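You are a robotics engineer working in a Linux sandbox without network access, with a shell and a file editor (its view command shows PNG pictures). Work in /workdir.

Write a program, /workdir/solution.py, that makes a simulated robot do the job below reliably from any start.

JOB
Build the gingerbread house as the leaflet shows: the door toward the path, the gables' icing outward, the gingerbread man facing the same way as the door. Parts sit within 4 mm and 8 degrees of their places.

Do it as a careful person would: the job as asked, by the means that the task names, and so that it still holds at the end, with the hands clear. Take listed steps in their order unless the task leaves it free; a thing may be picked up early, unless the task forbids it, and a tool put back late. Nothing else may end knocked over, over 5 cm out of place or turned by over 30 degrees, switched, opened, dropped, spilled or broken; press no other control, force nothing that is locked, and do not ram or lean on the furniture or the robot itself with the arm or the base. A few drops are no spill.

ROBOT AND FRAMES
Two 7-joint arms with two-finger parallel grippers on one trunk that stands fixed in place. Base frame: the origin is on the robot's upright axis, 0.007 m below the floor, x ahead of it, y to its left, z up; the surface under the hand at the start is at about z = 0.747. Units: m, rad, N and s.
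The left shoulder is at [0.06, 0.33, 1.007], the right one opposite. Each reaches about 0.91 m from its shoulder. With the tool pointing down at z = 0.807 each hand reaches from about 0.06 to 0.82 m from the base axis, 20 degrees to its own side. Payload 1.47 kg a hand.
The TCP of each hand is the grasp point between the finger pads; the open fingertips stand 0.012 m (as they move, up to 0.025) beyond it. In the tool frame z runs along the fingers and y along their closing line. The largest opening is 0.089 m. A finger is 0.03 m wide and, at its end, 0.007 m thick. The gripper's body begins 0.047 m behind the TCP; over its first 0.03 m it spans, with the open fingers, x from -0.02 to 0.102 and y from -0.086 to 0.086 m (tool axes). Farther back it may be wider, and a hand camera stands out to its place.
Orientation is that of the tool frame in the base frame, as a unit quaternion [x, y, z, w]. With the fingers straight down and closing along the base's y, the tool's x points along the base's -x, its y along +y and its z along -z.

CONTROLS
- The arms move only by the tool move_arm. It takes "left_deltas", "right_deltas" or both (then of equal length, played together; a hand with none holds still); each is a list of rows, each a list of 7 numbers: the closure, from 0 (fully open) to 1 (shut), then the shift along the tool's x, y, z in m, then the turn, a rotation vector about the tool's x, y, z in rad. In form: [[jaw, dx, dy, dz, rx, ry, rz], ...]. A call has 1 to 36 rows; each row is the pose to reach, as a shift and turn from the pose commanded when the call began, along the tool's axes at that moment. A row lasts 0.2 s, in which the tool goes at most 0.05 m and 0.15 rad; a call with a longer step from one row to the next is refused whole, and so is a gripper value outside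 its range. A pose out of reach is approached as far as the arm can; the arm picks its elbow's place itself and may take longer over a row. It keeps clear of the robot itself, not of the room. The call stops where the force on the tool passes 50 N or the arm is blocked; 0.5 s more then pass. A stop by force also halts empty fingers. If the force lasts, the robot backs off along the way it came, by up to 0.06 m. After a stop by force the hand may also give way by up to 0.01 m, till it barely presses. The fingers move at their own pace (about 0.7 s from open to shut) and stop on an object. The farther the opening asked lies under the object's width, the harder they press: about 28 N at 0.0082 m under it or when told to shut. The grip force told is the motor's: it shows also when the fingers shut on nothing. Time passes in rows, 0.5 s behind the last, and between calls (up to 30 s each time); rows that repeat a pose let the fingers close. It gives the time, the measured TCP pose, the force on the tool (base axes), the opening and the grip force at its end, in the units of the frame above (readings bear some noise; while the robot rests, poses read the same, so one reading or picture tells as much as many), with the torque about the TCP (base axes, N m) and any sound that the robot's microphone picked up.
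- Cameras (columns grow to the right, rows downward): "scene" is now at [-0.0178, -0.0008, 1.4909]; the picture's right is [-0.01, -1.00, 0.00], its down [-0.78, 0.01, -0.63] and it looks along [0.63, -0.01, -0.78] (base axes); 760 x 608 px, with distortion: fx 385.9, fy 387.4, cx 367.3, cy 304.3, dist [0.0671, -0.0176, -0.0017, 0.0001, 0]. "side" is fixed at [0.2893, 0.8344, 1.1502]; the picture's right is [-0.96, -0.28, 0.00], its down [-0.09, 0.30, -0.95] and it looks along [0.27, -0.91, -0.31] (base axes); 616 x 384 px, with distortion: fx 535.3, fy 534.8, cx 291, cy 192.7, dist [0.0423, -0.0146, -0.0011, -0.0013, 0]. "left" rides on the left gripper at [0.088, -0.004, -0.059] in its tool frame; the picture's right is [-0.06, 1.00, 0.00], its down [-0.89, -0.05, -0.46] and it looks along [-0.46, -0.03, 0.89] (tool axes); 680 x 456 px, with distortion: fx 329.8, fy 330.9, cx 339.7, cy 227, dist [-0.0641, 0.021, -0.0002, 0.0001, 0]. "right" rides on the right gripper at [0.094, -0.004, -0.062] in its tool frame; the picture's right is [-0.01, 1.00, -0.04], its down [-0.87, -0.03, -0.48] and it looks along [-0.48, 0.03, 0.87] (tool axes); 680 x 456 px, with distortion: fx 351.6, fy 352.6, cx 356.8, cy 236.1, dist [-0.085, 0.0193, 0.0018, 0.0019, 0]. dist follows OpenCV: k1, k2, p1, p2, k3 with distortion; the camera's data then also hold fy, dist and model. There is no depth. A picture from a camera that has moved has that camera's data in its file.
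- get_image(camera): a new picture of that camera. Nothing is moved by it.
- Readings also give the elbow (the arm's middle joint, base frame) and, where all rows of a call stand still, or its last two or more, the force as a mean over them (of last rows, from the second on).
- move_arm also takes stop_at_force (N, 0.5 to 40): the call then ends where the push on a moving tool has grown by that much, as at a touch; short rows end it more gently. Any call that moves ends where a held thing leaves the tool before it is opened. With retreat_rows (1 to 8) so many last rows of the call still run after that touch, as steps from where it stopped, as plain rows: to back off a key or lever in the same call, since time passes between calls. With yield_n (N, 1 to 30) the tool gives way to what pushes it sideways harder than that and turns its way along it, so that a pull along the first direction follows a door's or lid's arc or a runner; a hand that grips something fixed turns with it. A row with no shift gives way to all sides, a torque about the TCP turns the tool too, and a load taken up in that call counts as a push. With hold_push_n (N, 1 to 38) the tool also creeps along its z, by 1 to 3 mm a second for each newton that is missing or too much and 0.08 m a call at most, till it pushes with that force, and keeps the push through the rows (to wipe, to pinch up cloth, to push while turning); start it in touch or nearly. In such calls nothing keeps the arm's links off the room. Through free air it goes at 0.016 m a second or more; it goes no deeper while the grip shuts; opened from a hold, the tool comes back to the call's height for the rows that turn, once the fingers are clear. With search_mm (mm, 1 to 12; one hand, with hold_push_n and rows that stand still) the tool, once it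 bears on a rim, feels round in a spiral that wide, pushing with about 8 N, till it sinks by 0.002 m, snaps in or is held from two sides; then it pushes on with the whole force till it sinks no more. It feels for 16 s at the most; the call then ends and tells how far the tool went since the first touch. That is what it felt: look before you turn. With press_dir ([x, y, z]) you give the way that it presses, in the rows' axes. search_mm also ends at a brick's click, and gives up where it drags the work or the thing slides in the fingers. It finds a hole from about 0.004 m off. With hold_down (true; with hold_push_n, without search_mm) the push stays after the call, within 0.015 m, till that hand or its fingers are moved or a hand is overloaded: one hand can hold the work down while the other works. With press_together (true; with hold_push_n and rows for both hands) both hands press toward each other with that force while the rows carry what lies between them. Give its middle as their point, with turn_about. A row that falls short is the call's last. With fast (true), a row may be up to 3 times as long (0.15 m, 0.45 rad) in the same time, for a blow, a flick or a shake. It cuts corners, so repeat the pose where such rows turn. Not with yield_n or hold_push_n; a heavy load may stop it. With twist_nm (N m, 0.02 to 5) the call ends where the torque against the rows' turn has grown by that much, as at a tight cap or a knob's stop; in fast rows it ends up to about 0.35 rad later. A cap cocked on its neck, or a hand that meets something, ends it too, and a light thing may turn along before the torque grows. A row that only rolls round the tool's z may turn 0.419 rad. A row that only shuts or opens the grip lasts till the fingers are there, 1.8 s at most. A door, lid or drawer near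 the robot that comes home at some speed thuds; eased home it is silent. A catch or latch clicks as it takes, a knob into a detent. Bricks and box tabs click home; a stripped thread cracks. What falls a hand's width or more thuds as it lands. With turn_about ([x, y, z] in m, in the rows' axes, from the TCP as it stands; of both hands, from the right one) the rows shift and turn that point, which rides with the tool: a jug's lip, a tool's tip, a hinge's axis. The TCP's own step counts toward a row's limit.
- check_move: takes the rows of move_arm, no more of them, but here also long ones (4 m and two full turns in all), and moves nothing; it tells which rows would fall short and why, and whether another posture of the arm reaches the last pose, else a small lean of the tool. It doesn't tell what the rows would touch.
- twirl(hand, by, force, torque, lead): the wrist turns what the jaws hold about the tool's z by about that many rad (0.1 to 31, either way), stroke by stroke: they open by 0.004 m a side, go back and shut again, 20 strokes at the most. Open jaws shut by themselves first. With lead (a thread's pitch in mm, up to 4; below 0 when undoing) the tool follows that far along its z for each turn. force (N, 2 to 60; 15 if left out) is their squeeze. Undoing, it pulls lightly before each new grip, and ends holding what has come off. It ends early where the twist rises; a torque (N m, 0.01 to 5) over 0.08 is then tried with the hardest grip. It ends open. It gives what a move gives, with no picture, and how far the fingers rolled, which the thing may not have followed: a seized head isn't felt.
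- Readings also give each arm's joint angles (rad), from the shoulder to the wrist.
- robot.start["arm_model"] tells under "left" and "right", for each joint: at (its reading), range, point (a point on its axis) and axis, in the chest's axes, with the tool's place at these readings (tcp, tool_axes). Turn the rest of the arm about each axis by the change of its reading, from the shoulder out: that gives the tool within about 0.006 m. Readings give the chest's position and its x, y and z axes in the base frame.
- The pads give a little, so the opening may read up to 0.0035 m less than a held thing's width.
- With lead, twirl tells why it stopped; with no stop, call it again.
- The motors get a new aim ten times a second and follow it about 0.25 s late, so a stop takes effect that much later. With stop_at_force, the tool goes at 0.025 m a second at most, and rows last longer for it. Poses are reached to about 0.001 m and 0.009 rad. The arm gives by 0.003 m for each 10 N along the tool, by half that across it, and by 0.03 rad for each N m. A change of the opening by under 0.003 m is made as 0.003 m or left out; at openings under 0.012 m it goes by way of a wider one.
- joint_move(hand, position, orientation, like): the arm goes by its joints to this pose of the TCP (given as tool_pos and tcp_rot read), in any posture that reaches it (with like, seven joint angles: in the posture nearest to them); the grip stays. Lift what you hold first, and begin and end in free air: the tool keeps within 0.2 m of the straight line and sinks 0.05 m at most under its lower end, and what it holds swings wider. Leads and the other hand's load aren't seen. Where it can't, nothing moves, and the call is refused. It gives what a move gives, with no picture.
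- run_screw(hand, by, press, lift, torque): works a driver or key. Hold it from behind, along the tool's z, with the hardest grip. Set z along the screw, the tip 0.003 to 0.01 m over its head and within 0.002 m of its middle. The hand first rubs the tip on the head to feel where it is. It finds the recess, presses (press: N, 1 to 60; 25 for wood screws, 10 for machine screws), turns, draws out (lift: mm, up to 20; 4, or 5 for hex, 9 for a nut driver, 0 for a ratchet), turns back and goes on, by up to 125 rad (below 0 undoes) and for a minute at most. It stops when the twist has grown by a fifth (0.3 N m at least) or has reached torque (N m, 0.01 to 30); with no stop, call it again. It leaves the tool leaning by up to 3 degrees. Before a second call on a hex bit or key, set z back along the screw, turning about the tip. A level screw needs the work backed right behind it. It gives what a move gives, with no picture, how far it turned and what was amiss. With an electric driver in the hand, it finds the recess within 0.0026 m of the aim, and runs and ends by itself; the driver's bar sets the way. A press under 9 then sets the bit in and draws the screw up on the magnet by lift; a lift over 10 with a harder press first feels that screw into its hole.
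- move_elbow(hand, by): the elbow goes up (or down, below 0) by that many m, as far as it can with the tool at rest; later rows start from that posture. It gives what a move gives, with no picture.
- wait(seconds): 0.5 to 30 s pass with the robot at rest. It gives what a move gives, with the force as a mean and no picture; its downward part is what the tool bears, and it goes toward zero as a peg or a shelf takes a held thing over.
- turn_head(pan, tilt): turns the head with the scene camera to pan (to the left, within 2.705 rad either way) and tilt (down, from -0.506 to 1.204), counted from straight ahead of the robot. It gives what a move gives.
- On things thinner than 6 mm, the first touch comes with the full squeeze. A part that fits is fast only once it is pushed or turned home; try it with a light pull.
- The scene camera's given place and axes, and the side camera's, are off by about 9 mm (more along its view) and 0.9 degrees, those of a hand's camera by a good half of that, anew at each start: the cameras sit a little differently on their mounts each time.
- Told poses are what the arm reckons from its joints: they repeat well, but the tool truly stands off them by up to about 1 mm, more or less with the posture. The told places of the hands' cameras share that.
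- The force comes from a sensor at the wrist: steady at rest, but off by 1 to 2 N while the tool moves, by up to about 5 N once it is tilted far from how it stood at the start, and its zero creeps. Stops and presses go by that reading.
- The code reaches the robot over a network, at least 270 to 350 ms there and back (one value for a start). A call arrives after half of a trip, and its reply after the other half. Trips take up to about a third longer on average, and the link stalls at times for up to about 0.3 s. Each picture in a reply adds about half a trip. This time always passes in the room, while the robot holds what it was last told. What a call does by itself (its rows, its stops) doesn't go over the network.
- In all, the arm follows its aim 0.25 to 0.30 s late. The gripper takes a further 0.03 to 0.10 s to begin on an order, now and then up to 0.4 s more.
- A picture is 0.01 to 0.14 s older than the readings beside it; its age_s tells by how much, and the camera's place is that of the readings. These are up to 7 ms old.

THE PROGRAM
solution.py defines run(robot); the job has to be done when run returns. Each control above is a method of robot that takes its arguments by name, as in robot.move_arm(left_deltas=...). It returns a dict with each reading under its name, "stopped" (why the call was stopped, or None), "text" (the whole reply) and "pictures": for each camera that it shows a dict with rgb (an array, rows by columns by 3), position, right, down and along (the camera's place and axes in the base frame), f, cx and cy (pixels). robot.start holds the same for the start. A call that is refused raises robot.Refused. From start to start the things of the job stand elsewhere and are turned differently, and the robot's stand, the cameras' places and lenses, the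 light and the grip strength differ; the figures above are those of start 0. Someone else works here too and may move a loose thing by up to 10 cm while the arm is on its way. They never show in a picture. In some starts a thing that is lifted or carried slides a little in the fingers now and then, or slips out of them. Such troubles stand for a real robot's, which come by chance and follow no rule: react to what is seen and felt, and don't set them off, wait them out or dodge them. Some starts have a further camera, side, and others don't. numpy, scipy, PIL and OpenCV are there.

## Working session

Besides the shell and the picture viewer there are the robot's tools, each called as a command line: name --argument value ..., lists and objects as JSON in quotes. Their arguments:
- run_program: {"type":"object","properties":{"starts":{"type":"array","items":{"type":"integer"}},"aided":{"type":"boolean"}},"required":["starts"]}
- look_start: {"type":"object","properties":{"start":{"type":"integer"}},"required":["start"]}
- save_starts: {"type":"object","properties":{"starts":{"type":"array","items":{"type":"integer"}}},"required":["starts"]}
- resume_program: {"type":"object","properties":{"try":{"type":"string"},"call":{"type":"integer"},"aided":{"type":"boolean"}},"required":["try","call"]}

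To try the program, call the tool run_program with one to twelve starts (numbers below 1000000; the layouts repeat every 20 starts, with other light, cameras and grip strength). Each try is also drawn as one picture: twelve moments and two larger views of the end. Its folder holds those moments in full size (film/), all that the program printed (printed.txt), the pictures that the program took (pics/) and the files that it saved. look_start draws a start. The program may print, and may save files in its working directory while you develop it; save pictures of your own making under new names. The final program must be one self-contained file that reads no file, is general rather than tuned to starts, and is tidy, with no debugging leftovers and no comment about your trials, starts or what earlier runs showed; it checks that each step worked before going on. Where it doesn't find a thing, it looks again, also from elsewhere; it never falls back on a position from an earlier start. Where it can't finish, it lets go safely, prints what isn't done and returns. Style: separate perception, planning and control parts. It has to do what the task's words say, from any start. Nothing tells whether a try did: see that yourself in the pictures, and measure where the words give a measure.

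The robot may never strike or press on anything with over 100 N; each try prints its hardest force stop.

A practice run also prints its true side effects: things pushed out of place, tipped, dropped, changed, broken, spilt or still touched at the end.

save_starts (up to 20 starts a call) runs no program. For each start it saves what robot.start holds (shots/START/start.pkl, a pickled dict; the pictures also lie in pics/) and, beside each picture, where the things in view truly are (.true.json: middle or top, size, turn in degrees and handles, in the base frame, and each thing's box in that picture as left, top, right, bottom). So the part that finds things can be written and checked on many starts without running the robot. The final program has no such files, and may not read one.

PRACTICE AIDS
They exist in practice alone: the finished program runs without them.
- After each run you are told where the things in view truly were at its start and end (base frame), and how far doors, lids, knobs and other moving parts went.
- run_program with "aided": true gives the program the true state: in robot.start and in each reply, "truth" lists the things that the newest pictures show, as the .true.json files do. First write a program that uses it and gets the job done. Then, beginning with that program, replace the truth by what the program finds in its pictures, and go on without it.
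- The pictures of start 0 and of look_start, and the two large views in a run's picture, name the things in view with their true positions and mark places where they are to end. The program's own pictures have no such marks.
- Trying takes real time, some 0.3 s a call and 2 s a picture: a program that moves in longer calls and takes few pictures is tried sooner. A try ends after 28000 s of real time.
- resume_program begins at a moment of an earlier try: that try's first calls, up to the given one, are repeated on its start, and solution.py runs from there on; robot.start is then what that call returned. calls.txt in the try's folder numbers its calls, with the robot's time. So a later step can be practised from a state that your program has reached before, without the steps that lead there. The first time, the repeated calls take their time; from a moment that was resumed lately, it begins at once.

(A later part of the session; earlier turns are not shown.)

```bash
cd /workdir; sed -n 331,700p src/20_perception.py
```

```text
                total += warped * (ahead + mapping[2, 2] > 0.03)[..., None]
        self.values = totals.reshape(len(totals), -1, len(self.places))  # the means take the totals' memory
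        for means, total in zip(self.values, totals.reshape(len(totals), len(self.places), -1)):
            means[:] = (self.ONE * (total / (total[:, -1:] + 0.5 * self.ONE))).T

    def layers(self, view, spread, known):
        """For each pixel: a quadratic form that is large for directions along its edge, the colours, and 1."""
        xx, xy, yy, brightness = np.moveaxis(view.slopes, -1, 0)
        energy = np.hypot(xx - yy, 2 * xy) + 1e-6
        cosine, sine = (yy - xx) / energy, -2 * xy / energy
        rows, columns = np.indices(energy.shape, np.float32)
        angle = np.arctan2(-sine, -cosine) / 2
        crest = np.all([energy >= cv2.remap(energy, columns + s * np.cos(angle), rows + s * np.sin(angle),
                                            cv2.INTER_LINEAR) for s in (-1, 1)], 0)
        explained = np.zeros(energy.shape, np.uint8)
        for thing in known:
            edges = thing.shape.edges[shown_edges(thing, view, [other for other in known if other is not thing])[0]]
            ends = carried(thing.pose, edges[:, :1] + edges[:, 1:2] * np.array([[-0.5], [0.5]]) * SPACING)
            cv2.polylines(explained, np.rint(view.project(ends)).astype(np.int32), False, 1, 2)
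        strength = crest * np.float32((1, 0.2))[explained] * energy / (energy + (1.5 * FAINT * brightness) ** 2)
        spread = max(0.75 * spread, 1.2)
        cosine, sine = (cv2.GaussianBlur(strength * part, (0, 0), spread) * 2.5 * spread for part in (cosine, sine))
        excess = np.maximum(np.hypot(cosine, sine), 1)
        right, down, along = view.pose[:3, :3].T.astype(np.float32)
        u = right - along * ((columns - view.lens[0, 2]) / view.lens[0, 0]).astype(np.float32)[..., None]
        v = down - along * ((rows - view.lens[1, 2]) / view.lens[1, 1]).astype(np.float32)[..., None]
        form = [(cosine * (u[..., i] * u[..., j] - v[..., i] * v[..., j])
                 + sine * (u[..., i] * v[..., j] + v[..., i] * u[..., j])) * (1 + (i != j)) / excess
                / (dot(u, u) + dot(v, v)) * 2 for i, j in zip(*self.PAIRS)]
        shares = colour_shares(cv2.blur(view.rgb, (3, 3)).astype(np.float32), view.camera.white)
        layers = np.dstack([(self.ONE * layer).astype(np.int16) for layer in (*form, shares, np.ones_like(energy))])
        if view.hand:
            for side in (-1, 1):
                finger = view.hand.points[side * view.hand.shape.skin[:, 1] > 0]
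                outline = cv2.convexHull(np.clip(view.project(finger), -5000, 5000).astype(np.int32))
                layers[cv2.fillConvexPoly(np.zeros(energy.shape, np.uint8), outline, 1) > 0] = 0
        return layers

    def terms(self, shape, attitude):
        """The cells that the shape would mark in the attitude, each with the layers that tell and their factors."""
        centre = self.low + self.cell * self.size * (0.5, 0.5, 0)
        rays = unit(np.array([view.pose[:3, 3] for view in self.views]) - centre) @ attitude[:3, :3]
        edges = shape.edges[drawn(edge_weights(shape, rays[:, None]).sum(0), 90)]
        directions = edges[:, 1] @ attitude[:3, :3].T
        groups = [(edges[:, 0], slice(0, 6), directions[:, self.PAIRS[0]] * directions[:, self.PAIRS[1]] / len(edges))]
        for colour, patch in shape.paint.items():
            points = patch[drawn(np.maximum(patch[:, 1] @ rays.T, 0).sum(1) + 1e-6, 16), 0]
            layer = 6 + COLOURS.index(colour)
            groups.append((points, slice(layer, layer + 1), np.full((16, 1), 0.25 / 16 / len(shape.paint))))
        for points, layers, factors in groups:
            for cell, factor in zip((carried(attitude, points) / self.cell).tolist(), factors.astype(np.float32)):
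                yield cell, layers, factor

    def scores(self, terms, level):
        """How well the terms are borne out at each place on the level."""
        count, (_, columns, storeys) = len(self.places), self.size.tolist()
        total, lift = np.zeros(count, np.float32), float(level - self.low[2]) / self.cell
        for (x, y, z), layers, factor in terms:
            offset, k = round(x) * columns + round(y), round(z + lift)
            first, last = max(0, -offset), min(count, count - offset)
            if 0 <= k < storeys and first < last:
                total[first:last] += factor.dot(self.values[k, layers, first + offset:last + offset])
        return total / self.ONE

    def candidates(self, shape, attitudes, levels, count):
        """The best distinct poses of the shape among the attitudes on the levels."""
        peaks = []
        for attitude in attitudes:
            terms = list(self.terms(shape, attitude))
            for level in levels:
                scores = self.scores(terms, level)
                grid = scores.reshape(self.size[:2])
                index = np.flatnonzero(grid == cv2.dilate(grid, np.ones((5, 5), np.uint8)))
                peaks += [Thing(shape, shift(*self.places[k], level) @ attitude, scores[k])
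                          for k in index[np.argsort(-scores[index])[:6]]]
        kept = []
        for peak in heapq.nlargest(40 * count, peaks, key=score_of):
            if len(kept) < count and all(apart(peak, other) > 2.8 * self.cell for other in kept):
                kept.append(peak)
        return kept


def drawn(weights, count):
    """Indices spread evenly over the weights."""
    return np.searchsorted(np.cumsum(weights), (np.arange(count) + 0.5) / count * weights.sum())


def apart(a, b):
    """About how far two placings of a shape are apart, not counting turns that keep its form."""
    changes = inverse(a.pose) @ b.pose @ np.array(a.shape.twins) - IDENTITY
    return length(a.shape.corners @ changes[:, :3, :3].transpose(0, 2, 1) + changes[:, None, :3, 3]).max(1).min()


def resting(shape, down):
    """The shape's pose when it rests with that side down and its middle over the origin."""
    tipped = pose(Rotation.align_vectors([-UP], [down])[0].as_matrix())
    middle = carried(tipped, shape.middle)
    return shift(-middle[0], -middle[1], -carried(tipped, shape.skin)[:, 2].min()) @ tipped


def attitudes(shape, downs, cell):
    """The shape with those sides down, at all headings that look different."""
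    for down in downs:
        rest = resting(shape, down)
        step = np.degrees(1.8 * cell / length(carried(rest, shape.skin)[:, :2]).max())
        span = 360 / sum(length(change[:3, :3] @ down - down) < 1e-3 for change in shape.twins)
        for yaw in np.linspace(0, span, int(span / step) + 2)[:-1]:
            yield turn("z", yaw) @ rest


def undersides(shape, least, most, spacing):
    """Sides that may point down: those it rests on, or those tipped by least to most degrees from these."""
    rests = unit(np.array(shape.stands + shape.lies, float))
    count = int(4 * np.pi / np.radians(spacing) ** 2)
    heights, angles = 1 - (2 * np.arange(count) + 1) / count, np.arange(count) * np.pi * (3 - np.sqrt(5))
    sphere = np.c_[np.sqrt(1 - heights ** 2)[:, None] * np.c_[np.cos(angles), np.sin(angles)], heights]
    changes = np.array(shape.twins)[:, :3, :3]
    kept = []
    for down in np.concatenate([rests, sphere]):
        twins = changes @ down
        tipped = np.degrees(np.arccos(np.clip((twins @ rests.T).max(), -1, 1)))
        if least <= tipped <= most and all((twins @ other).max() < np.cos(np.radians(0.7 * spacing)) for other in kept):
            kept.append(down)
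    return kept


def clash(a, b):
    """Whether two things would have to share their room."""
    return max(a.holds(b.points, -0.001).mean(), b.holds(a.points, -0.001).mean()) > 0.12


def possible(thing, scene):
    """Whether the thing could rest so: on something, not in it, and not a mere picture on the leaflet."""
    points, leaflet = thing.points, scene.fixture(LEAFLET)
    height = (points[:, 2] - scene.ground(points)).min()
    borne = height < 0.004 or any(other.holds(points, -0.004).any() for other in scene.things())
    printed = leaflet is not None and leaflet.holds(points, -0.03).mean() > 0.6
    return height > -0.005 and borne and not printed and not any(clash(thing, other) for other in scene.parts)


# The stages of a search: the cell's size, how far a part is tipped from a side it rests on (None: upright),
# and how high over the table it may lie.
LOW, ALOFT = (0, BOARD, 0.02), tuple(np.arange(0.05, 0.125, 0.007))
STAGES = ((0.0025, None, LOW[:2]), (0.0025, (0, 1), LOW), (0.0035, (5, 22), LOW), (0.004, (22, 90), LOW),
          (0.005, (0, 90), ALOFT))


def sifted(guesses, scene, views):
    """The guesses that are still in question once they are fitted."""
    guesses = [fitted(guess, views, scene.things(), reaches=(8, 5, 3)) for guess in guesses]
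    guesses = sorted((guess for guess in guesses if guess.score > 0.5 * LIKELY and possible(guess, scene)),
                     key=score_of, reverse=True)
    return guesses + [polished(guess, views, scene.things()) for guess in guesses[:3]]


def expected_parts(scene, views):
    """Guesses that missing parts are where they were last seen, or in their places."""
    places = [Thing(shape, scene.fixture(BASE).pose @ place) for shape, place in STEPS]
    return sifted([Thing(part.shape.form, part.pose) for part in scene.lost + places if part.shape in scene.missing()],
                  scene, views)


def guessed_parts(scene, views, corners, cell, tipped, levels):
    """Where the views suggest missing parts between the corners (x, y). Aloft, on the house, only its top is sought."""
    shapes, low, high = dict.fromkeys(shape.form for shape in scene.missing()), corners.min(0), corners.max(0)
    if levels is ALOFT:
        middle = carried(scene.fixture(BASE).pose, (0, RIDGE_Y, 0))[:2]
        shown = any(scene.house()) and (low < middle).all() and (middle < high).all()
        shapes = [shape for shape in shapes if shown and shape in (ROOF_PANEL, CHIMNEY)]
        low, high = middle - 0.13, middle + 0.13
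    levels = scene.table + np.array(levels)
    volume = Volume(views, np.r_[low, scene.table], np.r_[high, levels[-1] + 0.115], cell, scene.things())
    guesses = []
    for shape in shapes:
        downs = undersides(shape, *tipped, np.clip(np.degrees(2.5 * cell / shape.radius), 8, 14)) if tipped else [-UP]
        guesses += volume.candidates(shape, attitudes(shape, downs, cell), levels, 16)
    return sifted(guesses, scene, views)


def credibility(thing, views, others):
    """The support for a thing, marked down if few of the views could have told against it."""
    witnesses = sum(view.sees(thing.points[::12], others).mean() for view in views)
    return support(thing, views, others) * ramp(witnesses, -4, 4.5)


def adopt(scene, guesses, views, least):
    """Adds the most credible guesses to the scene, as far as such parts are missing."""
    missing, found = scene.missing(), []
    wanted = [shape.form for shape in missing]
    while True:
        fuller = replace(scene, parts=scene.parts + found)
        guesses = [Thing(guess.shape, guess.pose, credibility(guess, views, fuller.things())) for guess in guesses
                   if guess.shape in wanted and guess.score > 0.5 * LIKELY and possible(guess, fuller)]
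        best = max(guesses, key=score_of, default=None)
        if best is None or best.score < least:
            break
        found.append(unmasked(best, views, fuller.things()))
        wanted.remove(best.shape)
    found = [fitted(thing, views, fuller.things(without=[thing]), reaches=(3, 2)) for thing in found]
    scene.parts += decorated(found, missing, views, scene.things())


def find_parts(scene, scans):
    """Adds the missing parts that the scans show to the scene. Weak guesses wait until no better ones can come."""
    pools = [expected_parts(scene, views) for views, _ in scans]
    for stage, (pool, (views, corners)) in itertools.product(STAGES, zip(pools, scans)):
        if scene.missing() and len(views) > 1:
            pool += guessed_parts(scene, views, corners, *stage)
            adopt(scene, pool, views, CLEAR)
    for pool, (views, _) in zip(pools, scans):
        adopt(scene, pool, views, LIKELY)


def find_fixture(shape, views, corners, table, known):
    """The base, a board or the leaflet, if the views show it between the corners (x, y)."""
    cell = 0.008 if shape is LEAFLET else 0.005
    top = table + shape.skin[:, 2].max() + 0.015
    volume = Volume(views, np.r_[corners.min(0), table - 0.005], np.r_[corners.max(0), top], cell, known)
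    guesses = volume.candidates(shape, attitudes(shape, [-UP], cell), [table], 16)
    guesses += [Thing(shape, guess.pose @ turn("z", 180)) for guess in guesses]
    if shape is LEAFLET:  # it faces the robot, and its print has frames that look like its edges
        guesses = [Thing(shape, guess.pose @ shift(y=y)) for guess in guesses for y in (0, -0.025)
                   if dot(guess.pose[:3, 1], guess.middle) > 0]
    belief = freedom((0.02, 0.02, 0.003), (0.1, 0.1, 10))
    best = max((fitted(guess, views, known, belief) for guess in guesses), key=score_of)
    return best if best.score > 0.7 * LIKELY else None


def decorations(thing, shape, views, others):
    """The ways in which a thing may be that shape, the likeliest first, with the evidence as their scores."""
    ways = [Thing(shape, thing.pose @ change) for change in shape.alike]
    for way in ways:
        way.score = icing_evidence(way, views, others)
    return sorted(ways, key=lambda way: -way.score)


def decorated(things, wanted, views, known):
    """The things as the wanted parts that their icing shows them to be."""
    def likeliest(thing, shape):
        return decorations(thing, shape, views, [other for other in known + things if other is not thing])[0]

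    parts = []
    for form in dict.fromkeys(thing.shape for thing in things):
        alike = [thing for thing in things if thing.shape is form]
        namings = set(itertools.permutations([shape for shape in wanted if shape.form is form], len(alike)))
        parts += max((list(map(likeliest, alike, names)) for names in namings),
                     key=lambda named: sum(map(score_of, named)))
    return parts


def mistaken(thing, views, others):
    """Whether the icing in the views speaks plainly for another gable, or for the part being the other way round."""
    shapes = {shape for shape, _ in STEPS if shape.form is thing.shape.form}
    best = max(decorations(thing, shape, views, others)[0].score for shape in shapes)
    return best > icing_evidence(thing, views, others) + 0.1 * len(thing.shape.icing)


def calibrated(rough, views):
    """The base, found from a rough pose while the cameras are corrected, or None."""
    for yaw, x, y in [(0, 0, 0), (180, 0, 0), *((0, *0.02 * heading(side)[:2]) for side in range(0, 360, 60))]:
        base = Thing(BASE, shift(x, y) @ rough.pose @ turn("z", yaw))
        calibrate(base, views)
        if np.percentile([edge_support(base, [view]) for view in views], 20) > 0.4:
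            return base
    return None


def refitted_fixture(fixture, views, others, table):
    """The base or a board, which should be within 2 cm of where it was, but may have been moved by 10 cm."""
    def levelled(rough):
        start = shift(z=table - rough.points[:, 2].min()) @ rough.pose
        guesses = [Thing(rough.shape, start @ turn("z", yaw) @ shift(y=y)) for yaw in (0, 180) for y in (0, -0.02, 0.02)]
        return max((fitted(guess, views, others, LEVEL, (24, 16, 10, 6, 3)) for guess in guesses), key=score_of)

    found = [fitted(fixture, views, others, STANDING, (8, 5, 3, 2))]
    if found[-1].score < PLAIN:
        found.append(levelled(fixture))
    if found[-1].score < 1.2 * LIKELY:
        moved = find_fixture(fixture.shape, views, rectangle(0.3, 0.3, *fixture.middle[:2]), table, ())
        found += [levelled(moved)] if moved else []
    best = max(found, key=score_of)
    return best if best.score > found[0].score + 0.03 else found[0]


def visible_share(thing, views, others):
    """The share of the thing's edges that is free to be seen, in the best of the views."""
    def share(view):
        rays = unit(carried(inverse(thing.pose), view.pose[:3, 3]) - thing.shape.edges[:, 0])
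        return shown_edges(thing, view, others)[1].sum() / edge_weights(thing.shape, rays).sum()

    return max(map(share, views), default=0.0)


def refitted(thing, views, others):
    """A part that should be about where it was. One view, or a glimpse, tells too little to look farther off."""
    if len(views) == 1:
        return fitted(thing, views, others, freedom((0.001, 0.001, 0.0002), (0.7, 0.7, 1.5)), (7, 4, 2))
    found = fitted(thing, views, others, freedom(0.001, (0.7, 0.7, 1.5)), (4, 3, 2))
    if visible_share(thing, views, others) < GLIMPSED:
        return found
    return unmasked(polished(found, views, others), views, others)


def anchor(view, base, others):
    """Shifts a view's camera so that it agrees on the base."""
    found = fitted(base, [view], others, freedom(0.001, (0.02, 0.02, 0.3)), (4, 3, 2))
    view.pose = base.pose @ inverse(found.pose) @ view.pose


def fitted_in_hand(thing, tool, views, others):
    """The held part, which may have slid or turned between the pads."""
    def merit(other):
        """A farther slide has to fit all the better."""
        return other.score / (1.04 + min(0.33, 70 * apart(other, best)))

    def slid(drops, asides, angles, reaches):
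        down = -tool[2, :3] * (1, 0, 1)
        slides = (pose(position=drop * down + aside * np.cross(down, (0, 1, 0))) @ turn("y", angle)
                  for drop, aside, angle in itertools.product(drops, asides, angles))
        belief = freedom((0.003, 0.0005, 0.003), (0.5, 4, 2), tool[:3, :3])
        return max((fitted(Thing(best.shape, tool @ slide @ inverse(tool) @ best.pose), views, others, belief, reaches)
                    for slide in slides), key=merit)

    best = fitted(thing, views, others, freedom(0.0005, (0.5, 0.5, 1), tool[:3, :3]), (4, 3, 2))
    while len(views) > 1:  # the hand that holds a part cannot tell how far it has slid
        other = slid(np.arange(-1, 5) * 0.004, (-0.004, 0, 0.004), (-5, 0, 5), (7, 4, 2))
        if other.score < LIKELY:
            farther = slid(np.arange(4) * 0.008, (-0.008, 0, 0.008), range(-48, 49, 8), (12, 7, 4, 2))
            other = farther if farther.score > other.score + 0.2 else other
        if merit(other) <= best.score:
            break
        best = other
    return best
```

```bash
cd /workdir; cat src/30_paths.py src/35_grips.py
```

```text
# ======================================================================================
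# Planning
# ======================================================================================

SHOULDERS = {"left": np.array([0.06, 0.33, 1.007]), "right": np.array([0.06, -0.33, 1.007])}
UPPER_ARM, FOREARM, WRIST_OFFSET, TOOL_LENGTH = 0.2977, 0.3512, 0.076, 0.2468
HAND_DOWN = turn("y", 180)
HOVER = 0.055  # how far the tool stands back from a grip, before and after it
LIFT = 0.017  # enough to leave a rack, groove or cup
REGRIP, IMPOSSIBLE = 5.0, 1e3  # costs


def wrist_frame(side, positions, axes):
    """The two directions that the tool's roll is counted from, and the wrist as seen from the shoulder."""
    flange = positions - TOOL_LENGTH * axes - SHOULDERS[side]
    out = unit(flange - dot(flange, axes)[..., None] * axes)
    return out, np.cross(axes, out), flange - WRIST_OFFSET * out


def roll_of(side, poses):
    out, across, _ = wrist_frame(side, poses[..., :3, 3], poses[..., :3, 2])
    return np.arctan2(dot(poses[..., :3, 0], across), dot(poses[..., :3, 0], out))


def strain(side, poses):
    """How awkward tool poses are for an arm; IMPOSSIBLE or more where it cannot take them."""
    axes = poses[..., :3, 2]
    wrist = wrist_frame(side, poses[..., :3, 3], axes)[2]
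    reach, roll = length(wrist), np.abs(roll_of(side, poses))
    corner = np.arccos(np.clip((FOREARM ** 2 + reach ** 2 - UPPER_ARM ** 2) / (2 * FOREARM * reach), -1, 1))
    pitch = corner + 0.22 - np.arcsin(wrist[..., 2] / reach)
    forearm = unit(wrist * (1, 1, 0)) * np.cos(pitch)[..., None] - UP * np.sin(pitch)[..., None]
    bend = np.arccos(np.clip(dot(forearm, axes), -1, 1))
    raised = dot(axes, unit(wrist * (1, 1, 0))) * np.sin(pitch) + axes[..., 2] * np.cos(pitch)
    across = -np.sign(SHOULDERS[side][1]) * (poses[..., 1, 3] - 0.15 * axes[..., 1])
    cost = (40 * np.maximum(0, reach - 0.59) + 30 * np.maximum(0, 0.25 - reach) + 3 * np.maximum(0, roll - 2.3)
            + 6 * np.maximum(0, 0.45 - bend) + 3 * np.maximum(0, bend - 1.9) + 2 * (1 + axes[..., 2])
            + 4 * np.maximum(0, across - 0.05) + 6 * np.maximum(0, raised + 0.1))
    return cost + IMPOSSIBLE * ((reach > 0.638) | (reach < 0.17) | (roll > 2.85) | (axes[..., 2] > 0.15))


@cache
def gripper_points(opening, spacing=0.02):
    points = []
    for low, high in gripper_boxes(opening):
        counts = np.ceil((high - low) / spacing).astype(int) + 1
        cells = np.array(list(itertools.product(*map(range, counts))))
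        outer = ((cells == 0) | (cells == counts - 1)).any(1)
        points.append(low + cells[outer] / (counts - 1) * (high - low))
    return np.concatenate(points)


def thinned(points, spacing):
    """About one of the points for each cell, the outermost where there is a choice."""
    points = points[np.argsort(-length(points - points.mean(0)))]
    return points[np.unique(np.floor(points / spacing), axis=0, return_index=True)[1]]


class Relief:
    """The heights of all that stands on the table, widened by a margin."""
    CELL, CORNER, SIZE = 0.004, np.array([-0.1, -1.0]), (330, 500)

    def __init__(self, scene, margin):
        heights = np.full(self.SIZE, scene.table + scene.unseen, np.float32)
        points = np.concatenate([scene.points(), *(part.points for part in scene.lost)])
        np.maximum.at(heights, self.cells(points), points[:, 2])
        size = 2 * int(round(margin / self.CELL)) + 1
        self.heights = cv2.dilate(heights, cv2.getStructuringElement(cv2.MORPH_ELLIPSE, (size, size)))

    def cells(self, points):
        index = np.clip(((points[..., :2] - self.CORNER) / self.CELL).astype(int), 0, np.array(self.SIZE) - 1)
        return index[..., 0], index[..., 1]

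    def clearance(self, poses, points):
        """How far the points, carried by each of the poses, stay above it."""
        placed = points @ np.swapaxes(poses[..., :3, :3], -1, -2) + poses[..., None, :3, 3]
        return (placed[..., 2] - self.heights[self.cells(placed)]).min(-1)


class Headroom(Relief):
    """The relief, widened enough to keep the wrist and the forearm off it."""

    def __init__(self, scene):
        super().__init__(scene, 0.09)

    def under(self, side, poses):
        wrist = wrist_frame(side, poses[..., :3, 3], poses[..., :3, 2])[2]
        points = SHOULDERS[side] + np.array([wrist - 0.045 * UP, wrist - 0.12 * unit(wrist * (1, 1, 0)) + 0.02 * UP])
        return (points[..., 2] - self.heights[self.cells(points)]).min(0)

    def strain(self, side, tools):
        """The arm's strain at grips and where the tool stands back from them."""
        poses = np.array([tools, tools @ shift(z=-HOVER)])
        return (strain(side, poses) + IMPOSSIBLE * (self.under(side, poses) < 0)).max(0)


def blended(side, start, end, positions, progress):
    """Tool poses at the positions, turning from start to end in a way that the wrist can follow."""
    axes = unit(start[:3, 2] + progress[:, None] * (end[:3, 2] - start[:3, 2]))
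    rolls = roll_of(side, start) + progress * (roll_of(side, end) - roll_of(side, start))
    out, across, _ = wrist_frame(side, positions, axes)
    sideways = out * np.cos(rolls)[:, None] + across * np.sin(rolls)[:, None]
    poses = np.tile(IDENTITY, (len(positions), 1, 1))
    poses[:, :3] = np.stack([sideways, np.cross(axes, sideways), axes, positions], -1)
    return poses


def in_steps(poses, step, turning=7.0):
    """The path through the poses, cut into rows of at most that length and turn."""
    poses = np.array(poses)
    sizes = [max(length(b[:3, 3] - a[:3, 3]) / step, angle_between(a, b) / turning) + 1e-6
             for a, b in zip(poses, poses[1:])]
    along = np.r_[0, np.cumsum(sizes)]
    bends = dot(*(unit(np.diff(poses[:, :3, 3], axis=0))[part] for part in (slice(1, None), slice(-1))))
    corners = [0, *along[1:-1][(bends < 0.85) & (np.minimum(sizes[1:], sizes[:-1]) > 0.01)], along[-1]]
    rows = []
    for first, last in zip(corners, corners[1:]):
        for mark in np.linspace(first, last, int(np.ceil(last - first)) + 1)[1:]:
            k = min(np.searchsorted(along, mark), len(sizes))
            a, b, share = poses[k - 1], poses[k], (mark - along[k - 1]) / sizes[k - 1]
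            swing = Rotation.from_matrix(a[:3, :3].T @ b[:3, :3]).as_rotvec()
            rows.append(pose(a[:3, :3] @ Rotation.from_rotvec(share * swing).as_matrix(),
                             a[:3, 3] + share * (b[:3, 3] - a[:3, 3])))
    return rows


def way_out(scene, tool, opening, load=None):
    """The nearest tool pose at this height from which the hand and its load can rise without meeting an overhang."""
    def room(aside):
        way = np.r_[beads(0 * UP, aside, 0.005), beads(aside, aside + 0.1 * UP, 0.005)]
        return things.query(points + way[:, None], distance_upper_bound=0.005)[0].min(initial=0.005)

    points = gripper_points(opening, 0.005)
    points = carried(tool, points if load is None else np.r_[points, thinned(load, 0.005)])
    points, things = points[points[:, 2] < scene.table + 0.16], KDTree(scene.points())
    least = things.query(points)[0].min(initial=0.005) - 0.001
    asides = (distance * heading(angle) for distance in (0.008, 0.016, 0.03, 0.05) for angle in range(0, 360, 20))
    return pose(position=next((aside for aside in (0 * UP, *asides) if room(aside) > least), 0 * UP)) @ tool


def routes(side, scene, start, end, opening, load=None):
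    """Paths between two tool poses, the best first; load is the held part's points in the tool frame.

    The hand follows the relief. A part is brittle, so it goes round things rather than over them,
    away from the table's edge, and with room under it in case it slides down in the fingers.
    """
    bodies = [(gripper_points(opening), Relief(scene, 0.012), 0.02 if load is None else 0.012)]
    if load is not None:
        bodies.append((thinned(load, 0.008), Relief(scene, 0.009), 0.033))
    a, b, headroom = start[:3, 3], end[:3, 3], Headroom(scene)
    share = np.linspace(0, 1, 61)
    ways = [((a + b) / 2, (0, 1))]
    if length(a - b) > 0.05:
        spread = np.arange(-0.2, 0.21, 0.05) if load is not None else (-0.2, -0.1, 0, 0.1)
        turns = ((0, 1), (0.45, 1), (0, 0.55), (0.35, 0.65)) if angle_between(start, end) > 25 else ((0, 1),)
        ways += [((a + b) / 2 + (x, y, 0), span) for x in spread for y in spread for span in turns]
    found = []
    for via, (first, last) in ways:
        positions = np.stack([np.interp(share, (0, 0.5, 1), column) for column in zip(a, via, b)], 1)
        poses = blended(side, start, end, positions, np.clip((share - first) / (last - first), 0, 1))
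        lack = np.max([margin - relief.clearance(poses, points) for points, relief, margin in bodies]
                      + [-headroom.under(side, poses)], 0)
        heights = positions[:, 2] + (np.maximum(lack, 0) if load is None else lack)
        heights[[0, -1]] = np.maximum(heights[[0, -1]], (a[2], b[2]))
        swing = length(np.diff(poses[:, :3, 0], axis=0))
        steps = length(np.diff(positions[:, :2], axis=0)) + 0.07 * swing
        along = np.r_[0, np.cumsum(steps)]
        poses[:, 2, 3] = (heights[None] - 1.2 * np.abs(along[:, None] - along[None])).max(1)
        poses = np.concatenate([start[None], poses, end[None]])
        steps = length(np.diff(poses[:, :3, 3], axis=0)) + np.r_[0, 0.07 * swing, 0]
        fall = 0.0
        if load is not None:
            fall = (poses[1:, 2, :3] @ bodies[1][0].T).min(1) + poses[1:, 2, 3] - scene.table
            fall += 2 * np.maximum(0, 0.02 - scene.inset(poses[1:, :3, 3]))
        awkward = strain(side, poses[1:-1])
        cost = (steps * (1 + fall / 0.02)).sum() + 0.2 * awkward.max() + (awkward >= IMPOSSIBLE).sum()
        found.append((cost, poses))
        if load is None and len(found) == 1 and awkward.max() < 2.5 and lack.max() < 0.06:
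            yield found.pop()[1]
    yield from (poses for _, poses in sorted(found, key=lambda route: route[0]))


def viewpoints(side, scene, now, mount, opening, target, slant, azimuth, distance, roll=None):
    """Tool poses, the best first, that show the target from about that side, clear of the fingers."""
    def direction(tilt, around):
        return heading(around) * np.sin(np.radians(tilt)) + UP * np.cos(np.radians(tilt))

    wanted = direction(slant, azimuth)
    sides = [wanted] + [direction(tilt, around) for tilt in (8, 20, 32, 44) for around in range(0, 360, 20)]
    cameras = []
    for away in sides:
        right = unit(np.cross((1, 0, 0), away))
        camera = pose(np.array([right, np.cross(-away, right), -away]).T, target + distance * away)
        cameras += [camera @ turn("z", spin) @ turn("x", -6) for spin in range(0, 360, 20)]
    cameras = np.array(cameras)
    poses = cameras @ inverse(mount)
    astray = np.arccos(np.clip(unit(cameras[:, :3, 3] - target) @ wanted, -1, 1))
    twist = np.abs(roll_of(side, poses) - (roll_of(side, now) if roll is None else roll))
    costs = 6 * astray + (0.25 if roll is None else 2) * twist + strain(side, poses)
    relief, points = Relief(scene, 0.02), gripper_points(opening)
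    for k in np.argsort(costs):
        if costs[k] < IMPOSSIBLE and relief.clearance(poses[k], points) > 0.025:
            yield poses[k]


def parking(side):
    outward = np.sign(SHOULDERS[side][1])
    return shift(0.30, 0.50 * outward, 1.07) @ turn("z", 110 * outward) @ HAND_DOWN



@dataclass(eq=False)
class Grip:
    """The tool's pose in the part's frame, the width between the pads, and the opening that frees it."""
    tool: np.ndarray
    width: float
    opening: float
    penalty: float


@dataclass(eq=False)
class Move:
    """A part is taken at its origin and comes down along the entry. With a grip of no width it is dragged."""
    part: Thing
    side: str
    grip: Grip
    origin: np.ndarray
    entry: list
    final: bool
    cost: float

    @property
    def tools(self):
        return [where @ self.grip.tool for where in (self.origin, self.entry[-1])]

    def resembles(self, other):
        return self.side == other.side and all(angle_between(a, b) < 20 and length((a - b)[:3, 3]) < 0.1
                                               for a, b in zip(self.tools, other.tools))

    def repeats(self, earlier):
        """Whether it is like two of the earlier moves, or like one that began at the very same spot."""
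        alike = list(filter(self.resembles, earlier))
        return len(alike) > 1 or any(length((self.tools[0] - other.tools[0])[:3, 3]) < 0.02 for other in alike)


def gaps(points, tool, opening):
    """How far the fingers, and the gripper's body, stay from the points."""
    boxes = gripper_boxes(opening)
    local = carried(inverse(tool), points)
    local = local[((local > boxes.min((0, 1)) - 0.012) & (local < boxes.max((0, 1)) + 0.012)).all(1)]
    outside = np.maximum(np.maximum(boxes[:, :1] - local, local - boxes[:, 1:]), 0)
    distances = np.sqrt(dot(outside, outside).min(1, initial=1.0))
    return distances[:-3].min(), distances[-3:].min()


def floor_gaps(tool, opening, level):
    """How far the fingers, and the gripper's body, stay above the level."""
    heights = (gripper_boxes(opening) * tool[2, :3]).min(1).sum(1) + tool[2, 3] - level
    return heights[:-3].min(), heights[-3:].min()


def crowding(finger, body):
    if finger < 0.001 or body < 0.004:
        return IMPOSSIBLE
    return 1.5 * ramp(finger, 0.004, 0.001) + 2 * ramp(body, 0.012, 0.004)


def crowding_along(tools, grip, points, table):
    """The cost of the tightest of the tool poses; at the last one the fingers also open and draw back."""
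    states = [(tools[-1], grip.opening), (tools[-1] @ shift(z=-HOVER), grip.opening),
              *((tool, grip.width) for tool in tools)]
    cost = max(crowding(*floor_gaps(tool, opening, table)) for tool, opening in states)
    for tool, opening in states:
        cost = cost if cost >= IMPOSSIBLE else max(cost, crowding(*gaps(points, tool, opening)))
    return cost


@cache
def grips(shape):
    found, cell = [], 0.001
    for pinch in shape.pinches:
        patch = np.insert(filling(pinch.outline, cell), 1, 0, axis=1)
        opening = pinch.width + 2 * pinch.play
        for angle, offset in itertools.product(pinch.angles, pinch.offsets):
            frame = pose(position=patch.mean(0)) @ turn("y", angle) @ shift(x=offset)
            local = carried(inverse(frame), patch)
            local = local[np.abs(local[:, 0]) < 0.015]
            local = local[np.argsort(local[:, 2])]
            for rank, area in enumerate(pinch.areas):
                covered = local[:round(area / cell ** 2)]
                if len(covered) < round(area / cell ** 2) or np.ptp(carried(frame, covered)[:, 0]) < 0.0029:
                    continue
                tool = pinch.frame @ frame @ shift(z=covered[-1, 2] + cell / 2 - fingertip(pinch.width))
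                penalty = pinch.penalty + 0.5 * rank + 25 * abs(covered[:, 0].mean() + offset) + 5 * abs(offset)
                found += [Grip(way, pinch.width, opening, penalty) for way in (tool, tool @ turn("z", 180))
                          if min(gaps(shape.skin, way, opening)) > 0.002
                          and min(gaps(shape.skin, way, pinch.width + 0.003)) > 0.0004]
    return found


def holding_costs(scene, part, way):
    """For each arm: the cost of each grip along a way that ends where the part rests, turned in each same way."""
    options, headroom = grips(part.shape), Headroom(scene)
    tools = np.array(way)[:, None, None] @ np.array(part.shape.same)[:, None] @ np.array([g.tool for g in options])
    awkward = {side: np.maximum(strain(side, tools).max(0), headroom.strain(side, tools[-1])) for side in SHOULDERS}
    points, middle = scene.points(without=[part]), carried(way[-1], part.shape.middle)
    distances = length(points - middle)
    points = np.concatenate([points[distances < 0.09], thinned(points[distances < 0.38], 0.008)])
    crowded = np.full(tools.shape[1:3], IMPOSSIBLE)
    for same, k in np.argwhere(np.minimum(*awkward.values()) < IMPOSSIBLE):
        crowded[same, k] = crowding_along(tools[:, same, k], options[k], points, scene.table)
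    return {side: awkward[side] + crowded for side in SHOULDERS}


def free_spots(scene, near, count=14):
    """Free level places among the fixtures, well off the house."""
    grid = np.array([(x, y, 0) for x in np.arange(0.25, 0.8, 0.015) for y in np.arange(-0.6, 0.6, 0.015)])
    grid = grid[scene.inset(grid) > 0.03]
    grid = grid[(np.abs(carried(inverse(scene.fixture(BASE).pose), grid)[:, :2]) > (0.17, 0.13)).any(1)]
    grid[:, 2] = scene.ground(grid)
    rooms = np.zeros(len(grid))
    for margin in (0.03, 0.04, 0.05, 0.065, 0.08):
        relief = Relief(scene, margin)
        level = scene.ground(grid[:, None] + np.insert(arc(margin - 0.01), 2, 0, axis=1)).min(1) > grid[:, 2] - 0.002
        rooms[level & (relief.heights[relief.cells(grid)] < grid[:, 2] + 0.002)] = margin
    spots = []
    for k in np.argsort(0.1 * length(grid - near) - rooms):
        if rooms[k] and len(spots) < count and all(length(grid[k] - spot) > 0.06 for spot in spots):
            spots.append(grid[k])
    return spots


def resting_costs(scene, part):
    """Poses in which the part can be set down for a while, and for each arm the cost of each grip in each."""
    shape, options = part.shape, grips(part.shape)
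    rest = replace(scene, parts=[other for other in scene.parts if other is not part])
    spots, yaws = free_spots(rest, part.middle), [turn("z", yaw) for yaw in range(0, 360, 20)]
    around, under, headroom = Relief(rest, 0.02), Relief(rest, 0.004), Headroom(rest)
    places, costs = [], {side: [] for side in SHOULDERS}
    for down in shape.stands:
        tipped = resting(shape, down)
        skin = carried(tipped, shape.skin)
        poses = np.array([pose(position=spot) @ yaw for spot in spots for yaw in yaws]).reshape(-1, 4, 4)
        feet = skin[skin[:, 2] < 0.001] @ poses[:, :3, :3].transpose(0, 2, 1) + poses[:, None, :3, 3]
        poses = poses[(around.clearance(poses, thinned(skin, 0.008)) > -0.002)
                      & (np.abs(scene.ground(feet) - feet[..., 2]).max(1) < 0.002)] @ tipped
        poses = poses[[apart(part, Thing(shape, place)) > 0.03 for place in poses]]
        risks = 60 * max(0, skin[:, 2].max() - 0.075) + 3 * length(poses[:, :3, 3] - part.middle)
        crowded = np.full((len(poses), len(options)), IMPOSSIBLE)
        for k, grip in enumerate(options):
            cost = crowding(*floor_gaps(tipped @ grip.tool, grip.width, 0.0))
            if cost < IMPOSSIBLE:
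                clear = under.clearance(poses @ grip.tool, gripper_points(grip.opening)) > 0.0005
                crowded[clear, k] = cost
        free = np.nonzero(crowded < IMPOSSIBLE)
        tools = poses[free[0]] @ np.array([grip.tool for grip in options])[free[1]]
        for side in SHOULDERS:
            costs[side].append(crowded + risks[:, None])
            costs[side][-1][free] += headroom.strain(side, tools)
        places.append(poses)
    return np.concatenate(places), {side: np.concatenate(costs[side]) for side in SHOULDERS}


def lowered(place):
    return [shift(z=LIFT) @ place, place]


def entry_to(shape, base, place):
    """The way in to a place on the base. A wall has little room between the gables: it comes from the side, turned."""
    way, outward = lowered(place), np.sign(place[0, 3])
    if shape is SIDE_WALL:
        way[:0] = [shift(x=aside * outward) @ way[0] @ turn("z", 25) for aside in (0.055, -0.012)]
    if shape in (MAN, TREE):
        way[:0] = [shift(0.014 * outward, -0.022) @ way[0]]
    return [base.pose @ step for step in way]


def adapted(shape, place, base, house):
    """Gables go to the outer side of their grooves, a wall midway between them, and a roof panel over their lips."""
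    if shape is ROOF_PANEL:
        return place @ shift(x=-0.0022)
    if shape in GABLES:
        return place @ shift(y=-0.0005)
    if shape is SIDE_WALL:
        middle = np.mean([carried(inverse(base.pose), part.middle)[1] for part in house[:len(GABLES)]])
        return shift(y=middle - RIDGE_Y) @ place
    return place


def trial_path(side, start, tools):
    """A plain path through the tool poses, to ask the arm about."""
    share, path = np.linspace(0, 1, 9), [start]
    for tool in tools:
        above = shift(z=0.04) @ tool @ shift(z=-HOVER)
        path += [*blended(side, path[-1], above, np.linspace(path[-1][:3, 3], above[:3, 3], 9), share), tool, above]
    return path[1:]


def in_the_way(scene, part, entry, settled):
    """The parts, other than the settled ones, that this one would meet when lifted or along the entry."""
    ways = [lowered(part.pose), entry] if entry else [lowered(part.pose)]
    points = np.concatenate([carried(step, part.shape.skin) for way in ways for step in in_steps(way[::-1], 0.003)])
    return [other for other in scene.parts
            if other is not part and other not in settled and other.holds(points, 0.002).sum() > 3]


def moves(scene, part, entry):
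    """Moves that bring the part nearer to the end of the entry, or without one to a free place; the best first."""
    shape, options = part.shape, grips(part.shape)
    if shape is STICK:  # of all its rolls, the level one suits the fingers best
        part.pose = part.pose @ turn("z", bearing(part.pose[2]))
    penalties = np.array([grip.penalty for grip in options])
    taking = holding_costs(scene, part, lowered(part.pose))

    def move(side, k, way, final, cost):
        return Move(part, side, options[k], part.pose @ shape.same[taking[side][:, k].argmin()], way, final, cost)

    found, onward = [], {}
    for side, giving in holding_costs(scene, part, entry).items() if entry else ():
        onward[side] = giving.min(0)
        totals = taking[side].min(0) + penalties + onward[side]
        found += [move(side, k, [step @ shape.same[giving[:, k].argmin()] for step in entry], True, totals[k])
                  for k in np.flatnonzero(totals < IMPOSSIBLE)]
    found.sort(key=cost_of)
    while found and found[0].cost < REGRIP + 1:
        yield found.pop(0)

    places, costs = resting_costs(scene, part)
    worth = REGRIP * (places[:, 2, 2] < 0.9)
    for _ in range(4 * bool(entry and len(places))):
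        worth = REGRIP + np.min([(costs[side] + penalties + onward[side]).min(1) for side in SHOULDERS], 0)
        onward = {side: np.minimum(onward[side], (costs[side] + worth[:, None]).min(0)) for side in SHOULDERS}
    for side in SHOULDERS if len(places) else ():
        totals = taking[side].min(0) + penalties + costs[side] + worth[:, None]
        found += [move(side, k, lowered(places[place]), False, totals[place, k])
                  for place, k in enumerate(totals.argmin(1)) if totals[place, k] < IMPOSSIBLE]
    yield from sorted(found, key=cost_of)


def presses(scene, part):
    """Grips that set the shut fingertips on top of the part, near its middle."""
    points, around = part.points, thinned(scene.points(without=[part]), 0.006)
    for spot in [part.middle, *(0.55 * part.middle + 0.45 * thinned(points, 0.04))]:
        top = points[length((points - spot)[:, :2]) < 0.012, 2].max()
        for yaw, tilt in itertools.product(range(0, 360, 30), (0, -18, 18, -36, 36)):
            tool = pose(position=spot) @ turn("z", yaw) @ turn("y", 180 + tilt) @ shift(z=-fingertip(0))
            tool = shift(z=-floor_gaps(tool, 0, top)[0]) @ tool
            grip = Grip(inverse(part.pose) @ tool, 0, 0, 80 * length((spot - part.middle)[:2]))
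            if crowding_along([tool], grip, around, scene.table) < IMPOSSIBLE:
                yield grip


def drags(scene, part):
    """Moves that slide the part to where it can be gripped, the shortest first; last, those that may not help."""
    def snags(way):
        return sum(other.holds(skin + way, 0.002).sum() for other in scene.things(without=[part]))

    skin, around = thinned(part.points, 0.004) + 0.001 * UP, thinned(scene.points(without=[part]), 0.006)
    options, headroom, stuck = list(presses(scene, part)), Headroom(scene), min(snags(0), 5) + 5
    directions = [heading(bearing(scene.fixture(BASE).pose[:, 0]) + angle) for angle in range(0, 360, 15)]
    doubtful = []
    for before, distance in itertools.pairwise((0, 0.02, 0.035, 0.055, 0.08, 0.12, 0.16) if options else ()):
        directions = [direction for direction in directions
                      if scene.inset([part.middle + distance * direction]) > min(scene.inset([part.middle]), 0) - 0.02
                      and all(snags(way) < stuck for way in beads(before * direction, distance * direction, 0.004))]
        found = []
        for direction in directions:
            way = [part.pose, pose(position=distance * direction) @ part.pose]
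            onward = min(100, *(costs.min() for costs in holding_costs(scene, part, lowered(way[1])).values()))
            tools = np.array(way)[:, None] @ np.array([grip.tool for grip in options])
            for side in SHOULDERS:
                costs = onward + headroom.strain(side, tools).max(0) + [grip.penalty for grip in options]
                free = (k for k in np.argsort(costs) if costs[k] < IMPOSSIBLE
                        and crowding_along(tools[:, k], options[k], around, scene.table) < IMPOSSIBLE)
                found += [Move(part, side, options[k], way[0], way, False, costs[k]) for k in itertools.islice(free, 1)]
        found.sort(key=cost_of)
        doubtful[:0] = [move for move in found if move.cost >= 100]
        yield from (move for move in found if move.cost < 100)
    yield from doubtful


def cost_of(move):
    return move.cost


def next_moves(scene, step):
    """Moves toward filling the step's place, the best first. What is in the way is set aside before."""
    (shape, place), base, house = STEPS[step], scene.fixture(BASE), scene.house()
    entry = entry_to(shape, base, adapted(shape, place, base, house))
    parts = [part for part in scene.parts if part.shape is shape and part not in house]
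    for _ in scene.parts:
        hindrances = [in_the_way(scene, part, entry, house[:step]) for part in parts]
        if not all(hindrances):
            parts = [part for part, others in zip(parts, hindrances) if not others]
            break
        parts, entry = min(hindrances, key=len), None
    yield from heapq.merge(*(moves(scene, part, entry) for part in parts), key=cost_of)
    for part in parts:
        yield from drags(scene, part)


def ways_to_set_down(scene, part, side, grip):
    """Entries to free places for a part that is held by the grip, the best first."""
    places, costs = resting_costs(scene, part)
    costs = costs[side][:, grips(part.shape).index(grip)] + REGRIP * (places[:, 2, 2] < 0.9)
    return [lowered(places[k]) for k in np.argsort(costs) if costs[k] < IMPOSSIBLE]
```

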